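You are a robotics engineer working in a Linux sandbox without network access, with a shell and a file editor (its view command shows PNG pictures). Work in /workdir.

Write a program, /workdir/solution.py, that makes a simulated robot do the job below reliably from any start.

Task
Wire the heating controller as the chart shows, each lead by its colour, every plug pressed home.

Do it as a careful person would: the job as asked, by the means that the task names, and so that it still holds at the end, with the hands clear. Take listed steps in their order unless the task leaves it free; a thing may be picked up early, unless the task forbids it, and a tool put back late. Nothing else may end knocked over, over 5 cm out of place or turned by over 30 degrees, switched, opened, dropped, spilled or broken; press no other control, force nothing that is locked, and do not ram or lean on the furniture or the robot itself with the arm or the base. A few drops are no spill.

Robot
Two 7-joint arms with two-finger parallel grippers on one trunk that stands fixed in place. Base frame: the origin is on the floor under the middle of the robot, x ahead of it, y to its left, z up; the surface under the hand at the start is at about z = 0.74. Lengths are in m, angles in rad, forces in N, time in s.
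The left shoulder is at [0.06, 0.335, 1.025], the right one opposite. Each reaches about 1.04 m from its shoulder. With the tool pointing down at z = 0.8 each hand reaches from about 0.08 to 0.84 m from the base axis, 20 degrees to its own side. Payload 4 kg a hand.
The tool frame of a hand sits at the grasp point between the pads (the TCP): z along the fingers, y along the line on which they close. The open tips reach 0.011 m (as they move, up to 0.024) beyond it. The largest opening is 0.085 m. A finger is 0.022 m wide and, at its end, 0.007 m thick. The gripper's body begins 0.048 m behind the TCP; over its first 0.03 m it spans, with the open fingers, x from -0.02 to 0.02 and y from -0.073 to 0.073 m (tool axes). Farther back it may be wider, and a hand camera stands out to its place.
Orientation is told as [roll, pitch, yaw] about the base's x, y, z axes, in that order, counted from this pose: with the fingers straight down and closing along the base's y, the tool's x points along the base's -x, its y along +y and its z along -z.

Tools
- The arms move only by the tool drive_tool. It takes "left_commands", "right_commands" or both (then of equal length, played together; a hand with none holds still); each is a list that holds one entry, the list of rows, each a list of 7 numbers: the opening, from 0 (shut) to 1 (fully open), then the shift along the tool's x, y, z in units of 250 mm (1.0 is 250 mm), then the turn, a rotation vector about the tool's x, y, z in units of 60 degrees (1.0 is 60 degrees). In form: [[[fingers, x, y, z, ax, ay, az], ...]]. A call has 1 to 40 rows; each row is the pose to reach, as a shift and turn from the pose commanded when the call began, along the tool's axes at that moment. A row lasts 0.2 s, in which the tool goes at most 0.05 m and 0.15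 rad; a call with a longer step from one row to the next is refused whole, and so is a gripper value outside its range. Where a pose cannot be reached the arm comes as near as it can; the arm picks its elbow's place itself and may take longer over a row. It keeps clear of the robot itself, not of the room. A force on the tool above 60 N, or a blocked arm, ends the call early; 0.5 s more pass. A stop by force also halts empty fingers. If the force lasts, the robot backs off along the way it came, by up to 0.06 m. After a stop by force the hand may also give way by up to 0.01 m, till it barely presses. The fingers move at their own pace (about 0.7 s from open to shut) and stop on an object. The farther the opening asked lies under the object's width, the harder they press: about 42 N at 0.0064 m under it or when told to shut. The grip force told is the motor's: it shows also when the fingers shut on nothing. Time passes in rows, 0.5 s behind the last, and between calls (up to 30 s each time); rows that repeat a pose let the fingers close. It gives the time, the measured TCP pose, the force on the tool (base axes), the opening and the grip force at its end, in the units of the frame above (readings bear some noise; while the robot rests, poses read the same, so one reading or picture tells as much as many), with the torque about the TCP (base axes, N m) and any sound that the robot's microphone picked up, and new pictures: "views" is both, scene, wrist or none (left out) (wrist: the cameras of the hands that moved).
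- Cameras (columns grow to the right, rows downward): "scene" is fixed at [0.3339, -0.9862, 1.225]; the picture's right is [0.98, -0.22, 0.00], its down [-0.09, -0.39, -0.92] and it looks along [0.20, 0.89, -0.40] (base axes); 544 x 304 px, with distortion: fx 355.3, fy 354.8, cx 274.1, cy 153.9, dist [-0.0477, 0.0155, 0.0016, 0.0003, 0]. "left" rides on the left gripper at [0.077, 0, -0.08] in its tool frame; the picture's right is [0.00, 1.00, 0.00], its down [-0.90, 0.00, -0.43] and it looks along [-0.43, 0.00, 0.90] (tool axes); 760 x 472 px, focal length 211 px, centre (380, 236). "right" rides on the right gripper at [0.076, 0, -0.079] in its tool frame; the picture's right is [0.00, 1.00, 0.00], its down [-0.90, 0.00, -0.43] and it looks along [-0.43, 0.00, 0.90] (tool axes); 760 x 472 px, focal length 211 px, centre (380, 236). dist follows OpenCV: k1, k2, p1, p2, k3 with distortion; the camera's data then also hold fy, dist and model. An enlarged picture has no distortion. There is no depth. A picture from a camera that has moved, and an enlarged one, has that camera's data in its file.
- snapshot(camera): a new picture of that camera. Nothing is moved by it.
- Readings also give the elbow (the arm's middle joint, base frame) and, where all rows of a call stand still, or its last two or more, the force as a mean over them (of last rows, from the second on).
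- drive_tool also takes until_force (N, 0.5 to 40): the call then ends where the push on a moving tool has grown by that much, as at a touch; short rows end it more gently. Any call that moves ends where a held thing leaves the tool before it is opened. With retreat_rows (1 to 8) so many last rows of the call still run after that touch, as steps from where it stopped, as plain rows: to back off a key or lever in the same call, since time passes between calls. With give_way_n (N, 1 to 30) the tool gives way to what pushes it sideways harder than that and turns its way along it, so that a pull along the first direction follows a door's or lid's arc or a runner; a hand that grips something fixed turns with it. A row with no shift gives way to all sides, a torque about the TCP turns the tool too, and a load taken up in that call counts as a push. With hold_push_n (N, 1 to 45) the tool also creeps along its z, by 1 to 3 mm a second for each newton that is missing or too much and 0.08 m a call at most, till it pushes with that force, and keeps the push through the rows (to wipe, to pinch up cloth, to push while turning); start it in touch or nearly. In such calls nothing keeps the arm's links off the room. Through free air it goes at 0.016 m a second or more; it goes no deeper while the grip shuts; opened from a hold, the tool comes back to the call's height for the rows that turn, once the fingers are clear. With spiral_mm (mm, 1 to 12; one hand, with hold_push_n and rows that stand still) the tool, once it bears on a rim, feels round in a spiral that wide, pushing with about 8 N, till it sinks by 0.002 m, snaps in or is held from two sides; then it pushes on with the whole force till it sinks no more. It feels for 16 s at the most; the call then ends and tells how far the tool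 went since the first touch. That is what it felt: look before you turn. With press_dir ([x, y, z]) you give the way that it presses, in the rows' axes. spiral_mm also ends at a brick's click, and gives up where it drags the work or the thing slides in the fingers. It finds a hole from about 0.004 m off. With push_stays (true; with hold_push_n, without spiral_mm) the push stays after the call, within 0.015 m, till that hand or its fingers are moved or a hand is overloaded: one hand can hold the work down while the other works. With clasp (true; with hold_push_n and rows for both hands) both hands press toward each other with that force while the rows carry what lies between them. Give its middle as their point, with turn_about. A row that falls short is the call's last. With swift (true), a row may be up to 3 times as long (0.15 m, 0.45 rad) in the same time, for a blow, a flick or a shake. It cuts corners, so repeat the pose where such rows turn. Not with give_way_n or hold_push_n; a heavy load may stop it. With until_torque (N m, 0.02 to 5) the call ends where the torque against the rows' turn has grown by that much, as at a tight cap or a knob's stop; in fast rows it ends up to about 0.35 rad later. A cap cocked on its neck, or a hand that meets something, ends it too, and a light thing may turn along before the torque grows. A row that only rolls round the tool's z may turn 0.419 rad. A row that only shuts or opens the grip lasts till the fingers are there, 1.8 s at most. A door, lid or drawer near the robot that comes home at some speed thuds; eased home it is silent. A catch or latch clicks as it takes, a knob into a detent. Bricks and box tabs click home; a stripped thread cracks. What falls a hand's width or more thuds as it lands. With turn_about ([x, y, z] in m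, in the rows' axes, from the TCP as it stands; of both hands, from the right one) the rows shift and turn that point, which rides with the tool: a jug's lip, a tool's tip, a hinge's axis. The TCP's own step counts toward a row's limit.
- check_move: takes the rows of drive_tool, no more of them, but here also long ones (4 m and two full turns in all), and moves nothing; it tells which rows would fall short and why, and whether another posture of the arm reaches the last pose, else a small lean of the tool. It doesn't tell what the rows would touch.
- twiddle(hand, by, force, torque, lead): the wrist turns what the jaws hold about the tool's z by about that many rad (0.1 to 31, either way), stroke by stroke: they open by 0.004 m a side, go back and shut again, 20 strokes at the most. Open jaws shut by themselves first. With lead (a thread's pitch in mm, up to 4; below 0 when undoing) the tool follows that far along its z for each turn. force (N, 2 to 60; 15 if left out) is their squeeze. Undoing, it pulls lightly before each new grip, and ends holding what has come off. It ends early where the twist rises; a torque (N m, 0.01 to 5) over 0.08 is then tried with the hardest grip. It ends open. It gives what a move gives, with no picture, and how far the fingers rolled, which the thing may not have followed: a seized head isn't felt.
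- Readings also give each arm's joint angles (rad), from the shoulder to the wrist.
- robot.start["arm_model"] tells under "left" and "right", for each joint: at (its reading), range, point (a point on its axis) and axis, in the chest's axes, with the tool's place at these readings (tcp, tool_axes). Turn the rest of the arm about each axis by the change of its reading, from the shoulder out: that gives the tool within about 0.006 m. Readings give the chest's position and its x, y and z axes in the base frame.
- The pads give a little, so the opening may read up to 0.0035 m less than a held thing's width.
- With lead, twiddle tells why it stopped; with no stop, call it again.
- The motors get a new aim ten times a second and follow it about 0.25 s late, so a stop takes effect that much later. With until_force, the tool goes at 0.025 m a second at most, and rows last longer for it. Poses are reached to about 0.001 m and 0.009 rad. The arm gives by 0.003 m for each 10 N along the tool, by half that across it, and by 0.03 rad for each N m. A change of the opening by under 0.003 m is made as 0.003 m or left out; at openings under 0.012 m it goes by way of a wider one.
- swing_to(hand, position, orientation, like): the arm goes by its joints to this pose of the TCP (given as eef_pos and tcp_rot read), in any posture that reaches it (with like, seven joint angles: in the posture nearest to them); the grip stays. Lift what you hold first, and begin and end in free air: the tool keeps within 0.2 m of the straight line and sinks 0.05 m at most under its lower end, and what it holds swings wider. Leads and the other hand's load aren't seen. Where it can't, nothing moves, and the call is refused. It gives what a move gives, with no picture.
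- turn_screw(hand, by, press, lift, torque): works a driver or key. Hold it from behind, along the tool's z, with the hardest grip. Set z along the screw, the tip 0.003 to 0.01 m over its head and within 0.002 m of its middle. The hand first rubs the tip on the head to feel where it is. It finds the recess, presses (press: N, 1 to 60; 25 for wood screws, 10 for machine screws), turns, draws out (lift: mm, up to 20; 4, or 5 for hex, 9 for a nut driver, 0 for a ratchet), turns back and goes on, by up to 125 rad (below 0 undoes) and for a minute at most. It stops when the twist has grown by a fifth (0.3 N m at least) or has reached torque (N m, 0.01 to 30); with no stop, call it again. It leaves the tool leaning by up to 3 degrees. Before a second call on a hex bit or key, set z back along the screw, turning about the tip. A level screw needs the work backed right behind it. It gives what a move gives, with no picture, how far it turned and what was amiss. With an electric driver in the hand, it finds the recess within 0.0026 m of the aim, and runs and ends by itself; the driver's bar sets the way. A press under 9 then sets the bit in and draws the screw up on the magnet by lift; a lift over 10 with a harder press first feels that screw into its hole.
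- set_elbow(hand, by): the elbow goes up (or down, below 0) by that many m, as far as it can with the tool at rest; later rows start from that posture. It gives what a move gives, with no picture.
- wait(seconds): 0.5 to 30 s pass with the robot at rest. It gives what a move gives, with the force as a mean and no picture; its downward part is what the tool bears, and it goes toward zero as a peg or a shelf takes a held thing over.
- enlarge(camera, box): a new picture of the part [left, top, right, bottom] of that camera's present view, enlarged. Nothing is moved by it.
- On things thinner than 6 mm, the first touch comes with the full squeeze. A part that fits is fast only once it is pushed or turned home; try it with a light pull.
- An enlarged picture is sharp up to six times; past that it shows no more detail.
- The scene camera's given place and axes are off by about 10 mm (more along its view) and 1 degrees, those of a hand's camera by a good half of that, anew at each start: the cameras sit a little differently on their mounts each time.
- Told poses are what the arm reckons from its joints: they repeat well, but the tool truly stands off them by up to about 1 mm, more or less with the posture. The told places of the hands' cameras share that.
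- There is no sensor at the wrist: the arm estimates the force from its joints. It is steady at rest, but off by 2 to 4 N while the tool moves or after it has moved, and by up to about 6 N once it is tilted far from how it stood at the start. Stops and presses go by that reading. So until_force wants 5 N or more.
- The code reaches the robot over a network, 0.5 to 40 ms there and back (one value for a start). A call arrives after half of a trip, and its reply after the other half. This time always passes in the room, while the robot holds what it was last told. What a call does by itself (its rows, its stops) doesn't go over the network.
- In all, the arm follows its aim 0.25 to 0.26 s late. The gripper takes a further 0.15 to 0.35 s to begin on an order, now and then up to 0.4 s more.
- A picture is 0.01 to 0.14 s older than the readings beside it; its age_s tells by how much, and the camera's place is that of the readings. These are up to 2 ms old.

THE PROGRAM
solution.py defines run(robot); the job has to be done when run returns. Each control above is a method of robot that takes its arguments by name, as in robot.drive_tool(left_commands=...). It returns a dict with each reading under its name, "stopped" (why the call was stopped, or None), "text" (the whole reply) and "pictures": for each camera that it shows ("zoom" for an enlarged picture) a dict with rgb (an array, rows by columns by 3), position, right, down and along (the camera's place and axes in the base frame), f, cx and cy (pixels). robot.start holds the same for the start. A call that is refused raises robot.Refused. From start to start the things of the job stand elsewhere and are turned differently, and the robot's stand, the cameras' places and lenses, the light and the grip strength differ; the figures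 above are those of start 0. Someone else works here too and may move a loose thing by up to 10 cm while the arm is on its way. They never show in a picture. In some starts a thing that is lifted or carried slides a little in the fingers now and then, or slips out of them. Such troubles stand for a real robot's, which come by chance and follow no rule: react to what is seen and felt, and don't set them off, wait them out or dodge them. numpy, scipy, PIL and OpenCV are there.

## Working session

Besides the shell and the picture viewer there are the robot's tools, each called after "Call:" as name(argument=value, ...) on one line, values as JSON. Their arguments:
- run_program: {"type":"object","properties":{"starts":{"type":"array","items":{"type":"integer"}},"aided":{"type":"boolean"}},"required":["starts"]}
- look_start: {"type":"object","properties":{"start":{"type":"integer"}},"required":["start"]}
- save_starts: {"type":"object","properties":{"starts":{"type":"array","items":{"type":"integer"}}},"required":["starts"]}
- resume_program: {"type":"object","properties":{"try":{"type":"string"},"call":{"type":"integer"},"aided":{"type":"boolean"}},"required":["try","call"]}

Start 0 reads:
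time: 0.0
left_eef_pos: [0.5277, 0.1295, 1.0224]
left_tcp_rot: [0.0, -0.002, -0.002]
left_wrist_force: [0.0, 0.0, 0.0]
left_ft_torque: [0.0, 0.0, 0.0]
left_width: 0.0851
left_finger_force: 0.1
left_joint angles: [0.047, 0.578, -0.644, 1.258, 0.339, 1.41, 2.478]
left_elbow: [0.287, 0.326, 1.379]
right_eef_pos: [0.4742, -0.2659, 1.0235]
right_tcp_rot: [0.0, 0.0, -0.002]
right_wrist_force: [0.0, 0.0, 0.0]
right_ft_torque: [0.0, 0.0, 0.0]
right_width: 0.0851
right_finger_force: 0.0
right_joint angles: [-0.614, 0.576, -1.257, 1.564, 0.553, 1.407, 2.454]
right_elbow: [0.237, -0.4668, 1.381]
chest position: [-0.0001, 0.0, 1.0248]
chest axes: [[1.0, -0.0002, 0.0], [0.0002, 1.0, 0.0], [0.0, 0.0, 1.0]]
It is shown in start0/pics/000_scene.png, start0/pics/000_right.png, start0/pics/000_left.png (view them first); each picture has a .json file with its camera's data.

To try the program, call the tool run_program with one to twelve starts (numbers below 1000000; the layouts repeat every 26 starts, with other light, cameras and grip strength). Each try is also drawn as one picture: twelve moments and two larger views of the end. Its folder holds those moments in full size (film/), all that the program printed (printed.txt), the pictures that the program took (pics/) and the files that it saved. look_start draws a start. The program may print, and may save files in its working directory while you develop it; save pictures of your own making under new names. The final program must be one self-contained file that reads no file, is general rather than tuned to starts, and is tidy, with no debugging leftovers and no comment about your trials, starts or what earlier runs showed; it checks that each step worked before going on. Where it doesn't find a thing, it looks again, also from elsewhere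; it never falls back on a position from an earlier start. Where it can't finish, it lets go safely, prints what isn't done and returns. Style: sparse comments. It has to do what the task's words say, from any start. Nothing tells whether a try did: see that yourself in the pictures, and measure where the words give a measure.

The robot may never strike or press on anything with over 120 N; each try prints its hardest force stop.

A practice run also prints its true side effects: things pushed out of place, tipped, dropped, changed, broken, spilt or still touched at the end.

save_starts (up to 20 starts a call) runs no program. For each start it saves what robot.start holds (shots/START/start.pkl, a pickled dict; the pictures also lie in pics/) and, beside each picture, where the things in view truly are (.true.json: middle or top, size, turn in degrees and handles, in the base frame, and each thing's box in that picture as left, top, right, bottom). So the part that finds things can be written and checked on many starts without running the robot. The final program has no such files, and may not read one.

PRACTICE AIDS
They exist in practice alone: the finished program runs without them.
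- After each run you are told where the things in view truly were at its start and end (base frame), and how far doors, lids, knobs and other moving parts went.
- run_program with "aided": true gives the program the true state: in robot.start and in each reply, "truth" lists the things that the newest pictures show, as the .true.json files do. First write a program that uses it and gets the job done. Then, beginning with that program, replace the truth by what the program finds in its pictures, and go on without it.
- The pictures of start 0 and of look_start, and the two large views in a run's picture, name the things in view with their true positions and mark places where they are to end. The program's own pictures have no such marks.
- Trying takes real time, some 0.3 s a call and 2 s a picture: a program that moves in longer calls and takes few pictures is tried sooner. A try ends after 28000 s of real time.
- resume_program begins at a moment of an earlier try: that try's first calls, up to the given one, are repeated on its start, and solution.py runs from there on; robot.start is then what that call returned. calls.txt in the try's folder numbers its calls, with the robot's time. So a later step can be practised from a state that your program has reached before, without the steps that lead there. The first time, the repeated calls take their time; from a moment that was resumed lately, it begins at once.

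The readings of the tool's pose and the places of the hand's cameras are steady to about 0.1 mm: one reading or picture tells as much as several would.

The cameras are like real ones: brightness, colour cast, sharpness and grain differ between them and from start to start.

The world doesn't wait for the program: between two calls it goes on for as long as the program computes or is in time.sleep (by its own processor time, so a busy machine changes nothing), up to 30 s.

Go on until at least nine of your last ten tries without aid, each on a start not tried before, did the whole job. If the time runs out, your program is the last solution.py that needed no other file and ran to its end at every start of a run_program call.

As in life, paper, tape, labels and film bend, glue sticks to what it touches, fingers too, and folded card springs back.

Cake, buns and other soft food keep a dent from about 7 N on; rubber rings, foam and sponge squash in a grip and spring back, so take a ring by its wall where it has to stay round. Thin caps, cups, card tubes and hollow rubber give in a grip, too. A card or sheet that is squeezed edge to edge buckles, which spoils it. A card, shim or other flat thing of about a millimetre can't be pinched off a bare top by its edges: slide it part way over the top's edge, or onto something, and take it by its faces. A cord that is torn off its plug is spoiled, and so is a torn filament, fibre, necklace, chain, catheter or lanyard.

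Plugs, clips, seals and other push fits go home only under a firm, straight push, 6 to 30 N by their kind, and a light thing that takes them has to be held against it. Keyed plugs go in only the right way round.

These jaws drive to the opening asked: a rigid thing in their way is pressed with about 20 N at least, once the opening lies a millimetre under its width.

```bash
cd /workdir; ls -laR . | head -50; cat start0/pics/*.json; nproc; free -g; python3 -V
```

```text
.:
total 16
drwxr-xr-x  4 agent agent 4096 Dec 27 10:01 .
drwxr-xr-x 22 root  root  4096 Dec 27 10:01 ..
drwxr-xr-x  2 agent agent 4096 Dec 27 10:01 pics
drwxr-xr-x  3 agent agent 4096 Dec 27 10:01 start0

./pics:
total 8
drwxr-xr-x 2 agent agent 4096 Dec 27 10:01 .
drwxr-xr-x 4 agent agent 4096 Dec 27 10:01 ..

./start0:
total 12
drwxr-xr-x 3 agent agent 4096 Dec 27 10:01 .
drwxr-xr-x 4 agent agent 4096 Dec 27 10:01 ..
drwxr-xr-x 2 agent agent 4096 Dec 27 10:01 pics

./start0/pics:
total 1148
drwxr-xr-x 2 agent agent   4096 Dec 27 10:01 .
drwxr-xr-x 3 agent agent   4096 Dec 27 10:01 ..
-rw-r--r-- 1 agent agent    195 Jan  1  1970 000_left.json
-rw-r--r-- 1 agent agent 482026 Jan  1  1970 000_left.png
-rw-r--r-- 1 agent agent    193 Jan  1  1970 000_right.json
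-rw-r--r-- 1 agent agent 436736 Jan  1  1970 000_right.png
-rw-r--r-- 1 agent agent    276 Jan  1  1970 000_scene.json
-rw-r--r-- 1 agent agent 229539 Jan  1  1970 000_scene.png
{"position": [0.4511, 0.1304, 1.1025], "right": [0.0023, 1.0, 0.0001], "down": [0.9021, -0.0022, 0.4314], "along": [0.4314, -0.0008, -0.9021], "f": 210.6, "cx": 380.0, "cy": 236.0, "age_s": 0.04}{"position": [0.3985, -0.2655, 1.1021], "right": [0.0025, 1.0, 0.0013], "down": [0.9025, -0.0028, 0.4306], "along": [0.4307, 0.0, -0.9025], "f": 210.6, "cx": 380.0, "cy": 236.0, "age_s": 0.019}{"position": [0.3339, -0.9862, 1.225], "right": [0.9765, -0.2155, 0.0], "down": [-0.0869, -0.3937, -0.9151], "along": [0.1972, 0.8936, -0.4032], "f": 355.3, "cx": 274.1, "cy": 153.9, "fy": 354.8, "dist": [-0.0477, 0.0155, 0.0016, 0.0003, 0], "model": "radial", "age_s": 0.094}2
               total        used        free      shared  buff/cache   available
Mem:               3           0           3           0           0           3
Swap:              0           0           0
Python 3.13.15
```

View /workdir/start0/pics/000_scene.png

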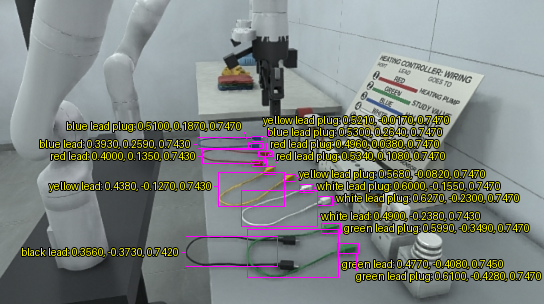

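View /workdir/start0/pics/000_right.png

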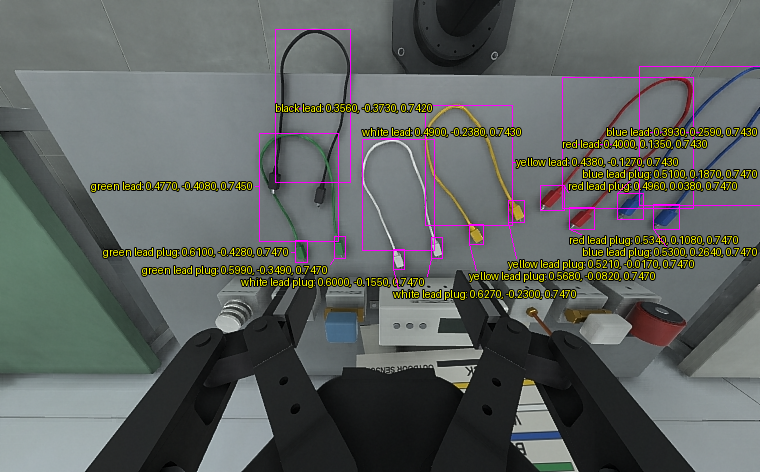

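View /workdir/start0/pics/000_left.png

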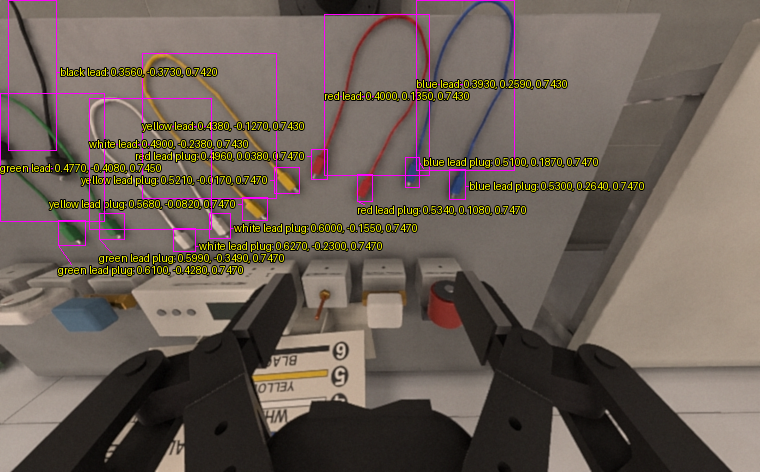

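Call:
save_starts(starts=[0,1,2,3,4,5,6,7,8,9,10,11,12])

```text
shots/0: start.pkl, pics/000_scene.true.json, pics/000_right.true.json, pics/000_left.true.json
shots/1: start.pkl, pics/000_scene.true.json, pics/000_right.true.json, pics/000_left.true.json
shots/2: start.pkl, pics/000_scene.true.json, pics/000_right.true.json, pics/000_left.true.json
shots/3: start.pkl, pics/000_scene.true.json, pics/000_right.true.json, pics/000_left.true.json
shots/4: start.pkl, pics/000_scene.true.json, pics/000_right.true.json, pics/000_left.true.json
shots/5: start.pkl, pics/000_scene.true.json, pics/000_right.true.json, pics/000_left.true.json
shots/6: start.pkl, pics/000_scene.true.json, pics/000_right.true.json, pics/000_left.true.json
shots/7: start.pkl, pics/000_scene.true.json, pics/000_right.true.json, pics/000_left.true.json
shots/8: start.pkl, pics/000_scene.true.json, pics/000_right.true.json, pics/000_left.true.json
shots/9: start.pkl, pics/000_scene.true.json, pics/000_right.true.json, pics/000_left.true.json
shots/10: start.pkl, pics/000_scene.true.json, pics/000_right.true.json, pics/000_left.true.json
shots/11: start.pkl, pics/000_scene.true.json, pics/000_right.true.json, pics/000_left.true.json
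shots/12: start.pkl, pics/000_scene.true.json, pics/000_right.true.json, pics/000_left.true.json
```

```bash
cd /workdir; ls -R shots/0; for c in scene right left; do cat shots/0/pics/000_$c.true.json; echo; echo; done; python3 -c "
import pickle
d=pickle.load(open('shots/0/start.pkl','rb'))
for k,v in d.items():
    if k=='pictures':
        for c,p in v.items(): print(c,{a:(b.shape if a=='rgb' else b) for a,b in p.items()})
    else: print(k,repr(v))
"; pip list 2>/dev/null; which gcc g++; fc-list | head
```

```text
shots/0:
pics
start.pkl

shots/0/pics:
000_left.json
000_left.png
000_left.true.json
000_right.json
000_right.png
000_right.true.json
000_scene.json
000_scene.png
000_scene.true.json
{"time_s": 0.0, "things": [{"name": "red lead", "centre": [0.4, 0.135, 0.743], "corners": [[0.513, 0.119, 0.747], [0.356, 0.2, 0.742], [0.32, 0.142, 0.742], [0.475, 0.049, 0.747]], "top_z": 0.747, "box": [202, 149, 259, 163]}, {"name": "red lead plug", "centre": [0.534, 0.108, 0.747], "size": [0.015, 0.015, 0.048], "yaw": -119.0, "tilt": 90, "foot_top_z": [0.74, 0.755], "box": [258, 151, 272, 156]}, {"name": "red lead plug", "centre": [0.496, 0.038, 0.747], "size": [0.015, 0.015, 0.048], "yaw": -119.0, "tilt": 90, "foot_top_z": [0.74, 0.755], "box": [251, 160, 266, 166]}, {"name": "blue lead", "centre": [0.393, 0.259, 0.743], "corners": [[0.507, 0.27, 0.747], [0.322, 0.305, 0.742], [0.309, 0.253, 0.742], [0.487, 0.193, 0.747]], "top_z": 0.747, "box": [197, 137, 251, 148]}, {"name": "blue lead plug", "centre": [0.53, 0.264, 0.747], "size": [0.015, 0.015, 0.048], "yaw": -105.0, "tilt": 90, "foot_top_z": [0.74, 0.755], "box": [251, 136, 263, 141]}, {"name": "blue lead plug", "centre": [0.51, 0.187, 0.747], "size": [0.015, 0.015, 0.048], "yaw": -105.0, "tilt": 90, "foot_top_z": [0.74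, 0.755], "box": [248, 143, 262, 148]}, {"name": "yellow lead", "centre": [0.438, -0.127, 0.743], "corners": [[0.549, -0.096, 0.747], [0.502, -0.031, 0.747], [0.354, -0.152, 0.742], [0.389, -0.195, 0.742]], "top_z": 0.747, "box": [218, 172, 284, 206]}, {"name": "yellow lead plug", "centre": [0.521, -0.017, 0.747], "size": [0.015, 0.015, 0.048], "yaw": -54.0, "tilt": 90, "foot_top_z": [0.74, 0.755], "box": [263, 166, 275, 174]}, {"name": "yellow lead plug", "centre": [0.568, -0.082, 0.747], "size": [0.015, 0.015, 0.048], "yaw": -54.0, "tilt": 90, "foot_top_z": [0.74, 0.755], "box": [284, 174, 295, 181]}, {"name": "green lead", "centre": [0.477, -0.408, 0.745], "corners": [[0.586, -0.431, 0.747], [0.575, -0.352, 0.748], [0.407, -0.375, 0.749], [0.424, -0.464, 0.743]], "top_z": 0.749, "box": [247, 229, 338, 277]}, {"name": "green lead plug", "centre": [0.599, -0.349, 0.747], "size": [0.015, 0.015, 0.048], "yaw": -82.0, "tilt": 90, "foot_top_z": [0.74, 0.755], "box": [321, 223, 340, 233]}, {"name": "green lead plug", "centre": [0.61, -0.428, 0.747], "size": [0.015, 0.015, 0.048], "yaw": -82.0, "tilt": 90, "foot_top_z": [0.74, 0.755], "box": [337, 243, 358, 253]}, {"name": "white lead", "centre": [0.49, -0.238, 0.743], "corners": [[0.605, -0.238, 0.747], [0.577, -0.163, 0.747], [0.406, -0.236, 0.742], [0.434, -0.294, 0.742]], "top_z": 0.747, "box": [241, 190, 317, 226]}, {"name": "white lead plug", "centre": [0.6, -0.155, 0.747], "size": [0.015, 0.015, 0.048], "yaw": -70.0, "tilt": 90, "foot_top_z": [0.74, 0.755], "box": [299, 184, 313, 192]}, {"name": "white lead plug", "centre": [0.627, -0.23, 0.747], "size": [0.015, 0.015, 0.048], "yaw": -70.0, "tilt": 90, "foot_top_z": [0.74, 0.755], "box": [317, 196, 332, 205]}, {"name": "black lead", "centre": [0.356, -0.373, 0.742], "corners":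 [[0.47, -0.368, 0.747], [0.291, -0.319, 0.741], [0.277, -0.382, 0.74], [0.446, -0.444, 0.747]], "top_z": 0.747, "box": [185, 236, 277, 266]}]}

{"time_s": 0.0, "things": [{"name": "red lead", "centre": [0.4, 0.135, 0.743], "corners": [[0.513, 0.119, 0.747], [0.356, 0.2, 0.742], [0.32, 0.142, 0.742], [0.475, 0.049, 0.747]], "top_z": 0.747, "box": [562, 77, 693, 208]}, {"name": "red lead plug", "centre": [0.534, 0.108, 0.747], "size": [0.015, 0.015, 0.048], "yaw": -119.0, "tilt": 90, "foot_top_z": [0.74, 0.755], "box": [569, 207, 594, 229]}, {"name": "red lead plug", "centre": [0.496, 0.038, 0.747], "size": [0.015, 0.015, 0.048], "yaw": -119.0, "tilt": 90, "foot_top_z": [0.74, 0.755], "box": [540, 185, 564, 210]}, {"name": "blue lead", "centre": [0.393, 0.259, 0.743], "corners": [[0.507, 0.27, 0.747], [0.322, 0.305, 0.742], [0.309, 0.253, 0.742], [0.487, 0.193, 0.747]], "top_z": 0.747, "box": [639, 66, 760, 205]}, {"name": "blue lead plug", "centre": [0.53, 0.264, 0.747], "size": [0.015, 0.015, 0.048], "yaw": -105.0, "tilt": 90, "foot_top_z": [0.74, 0.755], "box": [653, 204, 679, 229]}, {"name": "blue lead plug", "centre": [0.51, 0.187, 0.747], "size": [0.015, 0.015, 0.048], "yaw": -105.0, "tilt": 90, "foot_top_z": [0.74, 0.755], "box": [617, 193, 643, 219]}, {"name": "yellow lead", "centre": [0.438, -0.127, 0.743], "corners": [[0.549, -0.096, 0.747], [0.502, -0.031, 0.747], [0.354, -0.152, 0.742], [0.389, -0.195, 0.742]], "top_z": 0.747, "box": [425, 105, 512, 225]}, {"name": "yellow lead plug", "centre": [0.521, -0.017, 0.747], "size": [0.015, 0.015, 0.048], "yaw": -54.0, "tilt": 90, "foot_top_z": [0.74, 0.755], "box": [508, 200, 524, 222]}, {"name": "yellow lead plug", "centre": [0.568, -0.082, 0.747], "size": [0.015, 0.015, 0.048], "yaw": -54.0, "tilt": 90, "foot_top_z":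 [0.74, 0.755], "box": [469, 224, 483, 244]}, {"name": "green lead", "centre": [0.477, -0.408, 0.745], "corners": [[0.586, -0.431, 0.747], [0.575, -0.352, 0.748], [0.407, -0.375, 0.749], [0.424, -0.464, 0.743]], "top_z": 0.749, "box": [259, 133, 338, 241]}, {"name": "green lead plug", "centre": [0.599, -0.349, 0.747], "size": [0.015, 0.015, 0.048], "yaw": -82.0, "tilt": 90, "foot_top_z": [0.74, 0.755], "box": [334, 236, 345, 258]}, {"name": "green lead plug", "centre": [0.61, -0.428, 0.747], "size": [0.015, 0.015, 0.048], "yaw": -82.0, "tilt": 90, "foot_top_z": [0.74, 0.755], "box": [295, 240, 307, 262]}, {"name": "white lead", "centre": [0.49, -0.238, 0.743], "corners": [[0.605, -0.238, 0.747], [0.577, -0.163, 0.747], [0.406, -0.236, 0.742], [0.434, -0.294, 0.742]], "top_z": 0.747, "box": [362, 139, 434, 250]}, {"name": "white lead plug", "centre": [0.6, -0.155, 0.747], "size": [0.015, 0.015, 0.048], "yaw": -70.0, "tilt": 90, "foot_top_z": [0.74, 0.755], "box": [431, 237, 442, 258]}, {"name": "white lead plug", "centre": [0.627, -0.23, 0.747], "size": [0.015, 0.015, 0.048], "yaw": -70.0, "tilt": 90, "foot_top_z": [0.74, 0.755], "box": [393, 249, 404, 269]}, {"name": "black lead", "centre": [0.356, -0.373, 0.742], "corners": [[0.47, -0.368, 0.747], [0.291, -0.319, 0.741], [0.277, -0.382, 0.74], [0.446, -0.444, 0.747]], "top_z": 0.747, "box": [275, 29, 350, 182]}]}

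{"time_s": 0.0, "things": [{"name": "red lead", "centre": [0.4, 0.135, 0.743], "corners": [[0.513, 0.119, 0.747], [0.356, 0.2, 0.742], [0.32, 0.142, 0.742], [0.475, 0.049, 0.747]], "top_z": 0.747, "box": [324, 14, 429, 175]}, {"name": "red lead plug", "centre": [0.534, 0.108, 0.747], "size": [0.015, 0.015, 0.048], "yaw": -119.0, "tilt": 90, "foot_top_z": [0.74, 0.755], "box": [357, 174, 372, 201]}, {"name": "red lead plug", "centre": [0.496, 0.038, 0.747], "size": [0.015, 0.015, 0.048], "yaw": -119.0, "tilt": 90, "foot_top_z": [0.74, 0.755], "box": [311, 149, 327, 179]}, {"name": "blue lead", "centre": [0.393, 0.259, 0.743], "corners": [[0.507, 0.27, 0.747], [0.322, 0.305, 0.742], [0.309, 0.253, 0.742], [0.487, 0.193, 0.747]], "top_z": 0.747, "box": [416, 0, 514, 170]}, {"name": "blue lead plug", "centre": [0.53, 0.264, 0.747], "size": [0.015, 0.015, 0.048], "yaw": -105.0, "tilt": 90, "foot_top_z": [0.74, 0.755], "box": [449, 169, 465, 199]}, {"name": "blue lead plug", "centre": [0.51, 0.187, 0.747], "size": [0.015, 0.015, 0.048], "yaw": -105.0, "tilt": 90, "foot_top_z": [0.74, 0.755], "box": [405, 157, 419, 187]}, {"name": "yellow lead", "centre": [0.438, -0.127, 0.743], "corners": [[0.549, -0.096, 0.747], [0.502, -0.031, 0.747], [0.354, -0.152, 0.742], [0.389, -0.195, 0.742]], "top_z": 0.747, "box": [142, 53, 276, 198]}, {"name": "yellow lead plug", "centre": [0.521, -0.017, 0.747], "size": [0.015, 0.015, 0.048], "yaw": -54.0, "tilt": 90, "foot_top_z": [0.74, 0.755], "box": [274, 167, 299, 193]}, {"name": "yellow lead plug", "centre": [0.568, -0.082, 0.747], "size": [0.015, 0.015, 0.048], "yaw": -54.0, "tilt": 90, "foot_top_z": [0.74, 0.755], "box": [242, 197, 267, 220]}, {"name": "green lead", "centre": [0.477, -0.408, 0.745], "corners": [[0.586, -0.431, 0.747], [0.575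, -0.352, 0.748], [0.407, -0.375, 0.749], [0.424, -0.464, 0.743]], "top_z": 0.749, "box": [0, 93, 104, 221]}, {"name": "green lead plug", "centre": [0.599, -0.349, 0.747], "size": [0.015, 0.015, 0.048], "yaw": -82.0, "tilt": 90, "foot_top_z": [0.74, 0.755], "box": [99, 213, 124, 239]}, {"name": "green lead plug", "centre": [0.61, -0.428, 0.747], "size": [0.015, 0.015, 0.048], "yaw": -82.0, "tilt": 90, "foot_top_z": [0.74, 0.755], "box": [58, 220, 85, 245]}, {"name": "white lead", "centre": [0.49, -0.238, 0.743], "corners": [[0.605, -0.238, 0.747], [0.577, -0.163, 0.747], [0.406, -0.236, 0.742], [0.434, -0.294, 0.742]], "top_z": 0.747, "box": [89, 98, 211, 229]}, {"name": "white lead plug", "centre": [0.6, -0.155, 0.747], "size": [0.015, 0.015, 0.048], "yaw": -70.0, "tilt": 90, "foot_top_z": [0.74, 0.755], "box": [209, 213, 230, 238]}, {"name": "white lead plug", "centre": [0.627, -0.23, 0.747], "size": [0.015, 0.015, 0.048], "yaw": -70.0, "tilt": 90, "foot_top_z": [0.74, 0.755], "box": [173, 228, 195, 251]}, {"name": "black lead", "centre": [0.356, -0.373, 0.742], "corners": [[0.47, -0.368, 0.747], [0.291, -0.319, 0.741], [0.277, -0.382, 0.74], [0.446, -0.444, 0.747]], "top_z": 0.747, "box": [8, 0, 56, 150]}]}

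stopped None
text 'time: 0.0\nleft_eef_pos: [0.5277, 0.1295, 1.0224]\nleft_tcp_rot: [0.0, -0.002, -0.002]\nleft_wrist_force: [0.0, 0.0, 0.0]\nleft_ft_torque: [0.0, 0.0, 0.0]\nleft_width: 0.0851\nleft_finger_force: 0.1\nleft_joint angles: [0.047, 0.578, -0.644, 1.258, 0.339, 1.41, 2.478]\nleft_elbow: [0.287, 0.326, 1.379]\nright_eef_pos: [0.4742, -0.2659, 1.0235]\nright_tcp_rot: [0.0, 0.0, -0.002]\nright_wrist_force: [0.0, 0.0, 0.0]\nright_ft_torque: [0.0, 0.0, 0.0]\nright_width: 0.0851\nright_finger_force: 0.0\nright_joint angles: [-0.614, 0.576, -1.257, 1.564, 0.553, 1.407, 2.454]\nright_elbow: [0.237, -0.4668, 1.381]\nchest position: [-0.0001, 0.0, 1.0248]\nchest axes: [[1.0, -0.0002, 0.0], [0.0002, 1.0, 0.0], [0.0, 0.0, 1.0]]'
time 0.0
left_eef_pos [0.5277, 0.1295, 1.0224]
left_tcp_rot [0.0, -0.002, -0.002]
left_wrist_force [0.0, 0.0, 0.0]
left_ft_torque [0.0, 0.0, 0.0]
left_width 0.0851
left_finger_force 0.1
left_joint angles [0.047, 0.578, -0.644, 1.258, 0.339, 1.41, 2.478]
left_elbow [0.287, 0.326, 1.379]
right_eef_pos [0.4742, -0.2659, 1.0235]
right_tcp_rot [0.0, 0.0, -0.002]
right_wrist_force [0.0, 0.0, 0.0]
right_ft_torque [0.0, 0.0, 0.0]
right_width 0.0851
right_finger_force 0.0
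right_joint angles [-0.614, 0.576, -1.257, 1.564, 0.553, 1.407, 2.454]
right_elbow [0.237, -0.4668, 1.381]
chest position [-0.0001, 0.0, 1.0248]
chest axes [[1.0, -0.0002, 0.0], [0.0002, 1.0, 0.0], [0.0, 0.0, 1.0]]
scene {'position': array([ 0.3339, -0.9862,  1.225 ]), 'right': array([ 0.9765, -0.2155,  0.    ]), 'down': array([-0.0869, -0.3937, -0.9151]), 'along': array([ 0.1972,  0.8936, -0.4032]), 'f': 355.3, 'cx': 274.1, 'cy': 153.9, 'fy': 354.8, 'dist': array([-0.0477,  0.0155,  0.0016,  0.0003,  0.    ]), 'model': 'radial', 'age_s': 0.094, 'rgb': (304, 544, 3)}
right {'position': array([ 0.3985, -0.2655,  1.1021]), 'right': array([0.0025, 1.    , 0.0013]), 'down': array([ 0.9025, -0.0028,  0.4306]), 'along': array([ 0.4307,  0.    , -0.9025]), 'f': 210.6, 'cx': 380.0, 'cy': 236.0, 'age_s': 0.019, 'rgb': (472, 760, 3)}
left {'position': array([0.4511, 0.1304, 1.1025]), 'right': array([2.3e-03, 1.0e+00, 1.0e-04]), 'down': array([ 0.9021, -0.0022,  0.4314]), 'along': array([ 4.314e-01, -8.000e-04, -9.021e-01]), 'f': 210.6, 'cx': 380.0, 'cy': 236.0, 'age_s': 0.04, 'rgb': (472, 760, 3)}
arm_model {'left': {'at': [0.04643, 0.57735, -0.64438, 1.25873, 0.33894, 1.41092, 2.47872], 'range': [[-3.05433, 3.05433], [-2.19911, 2.19911], [-3.05433, 3.05433], [0.03491, 2.53073], [-3.05433, 3.05433], [-2.04204, 2.04204], [-3.05433, 3.05433]], 'point': [[0.06, 0.33, -0.1284], [0.0603, 0.3354, 0.0], [0.1753, 0.3364, 0.1763], [0.2865, 0.3261, 0.3546], [0.4452, 0.1943, 0.3238], [0.5274, 0.1298, 0.3071], [0.5275, 0.1295, 0.1396]], 'axis': [[0.0, 0.0, -1.0], [0.0465, 0.9989, 0.0], [0.5452, -0.0254, 0.8379], [0.54, 0.7752, -0.3279], [0.7777, -0.6085, -0.158], [0.6163, 0.7875, 0.0004], [0.0013, -0.0004, -1.0]], 'slides': [False, False, False, False, False, False, False], 'tcp': [0.5277, 0.1295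, -0.0024], 'tool_axes': [[-1.0, 0.0012, -0.0013], [0.0012, 1.0, -0.0004], [0.0013, -0.0004, -1.0]]}, 'right': {'at': [-0.6147, 0.57631, -1.25699, 1.56434, 0.55327, 1.40656, 2.45341], 'range': [[-3.05433, 3.05433], [-2.19911, 2.19911], [-3.05433, 3.05433], [0.03491, 2.53073], [-3.05433, 3.05433], [-2.04204, 2.04204], [-3.05433, 3.05433]], 'point': [[0.06, -0.33, -0.1284], [0.0569, -0.3344, 0.0], [0.1469, -0.4057, 0.1764], [0.2375, -0.4673, 0.3561], [0.3935, -0.3324, 0.3254], [0.4742, -0.2659, 0.3082], [0.4742, -0.2658, 0.1407]], 'axis': [[0.0, 0.0, 1.0], [0.5767, 0.8169, 0.0], [-0.4452, 0.3143, -0.8385], [-0.4734, 0.7122, 0.5183], [-0.7629, -0.6257, 0.1629], [-0.6342, 0.7732, -0.0002], [-0.0007, -0.0003, 1.0]], 'slides': [False, False, False, False, False, False, False], 'tcp': [0.4743, -0.2657, -0.0013], 'tool_axes': [[-1.0, 0.0012, -0.0007], [0.0012, 1.0, 0.0003], [0.0007, 0.0003, -1.0]]}}which: no gcc in (/usr/local/sbin:/usr/local/bin:/usr/sbin:/usr/bin:/sbin:/bin)
which: no g++ in (/usr/local/sbin:/usr/local/bin:/usr/sbin:/usr/bin:/sbin:/bin)
bash: fc-list: command not found
```

Call:
save_starts(starts=[13,14,15,16,17,18,19,20,21,22,23,24,25])

```text
shots/13: start.pkl, pics/000_scene.true.json, pics/000_right.true.json, pics/000_left.true.json
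shots/14: start.pkl, pics/000_scene.true.json, pics/000_right.true.json, pics/000_left.true.json
shots/15: start.pkl, pics/000_scene.true.json, pics/000_right.true.json, pics/000_left.true.json
shots/16: start.pkl, pics/000_scene.true.json, pics/000_right.true.json, pics/000_left.true.json
shots/17: start.pkl, pics/000_scene.true.json, pics/000_right.true.json, pics/000_left.true.json
shots/18: start.pkl, pics/000_scene.true.json, pics/000_right.true.json, pics/000_left.true.json
shots/19: start.pkl, pics/000_scene.true.json, pics/000_right.true.json, pics/000_left.true.json
shots/20: start.pkl, pics/000_scene.true.json, pics/000_right.true.json, pics/000_left.true.json
shots/21: start.pkl, pics/000_scene.true.json, pics/000_right.true.json, pics/000_left.true.json
shots/22: start.pkl, pics/000_scene.true.json, pics/000_right.true.json, pics/000_left.true.json
shots/23: start.pkl, pics/000_scene.true.json, pics/000_right.true.json, pics/000_left.true.json
shots/24: start.pkl, pics/000_scene.true.json, pics/000_right.true.json, pics/000_left.true.json
shots/25: start.pkl, pics/000_scene.true.json, pics/000_right.true.json, pics/000_left.true.json
```

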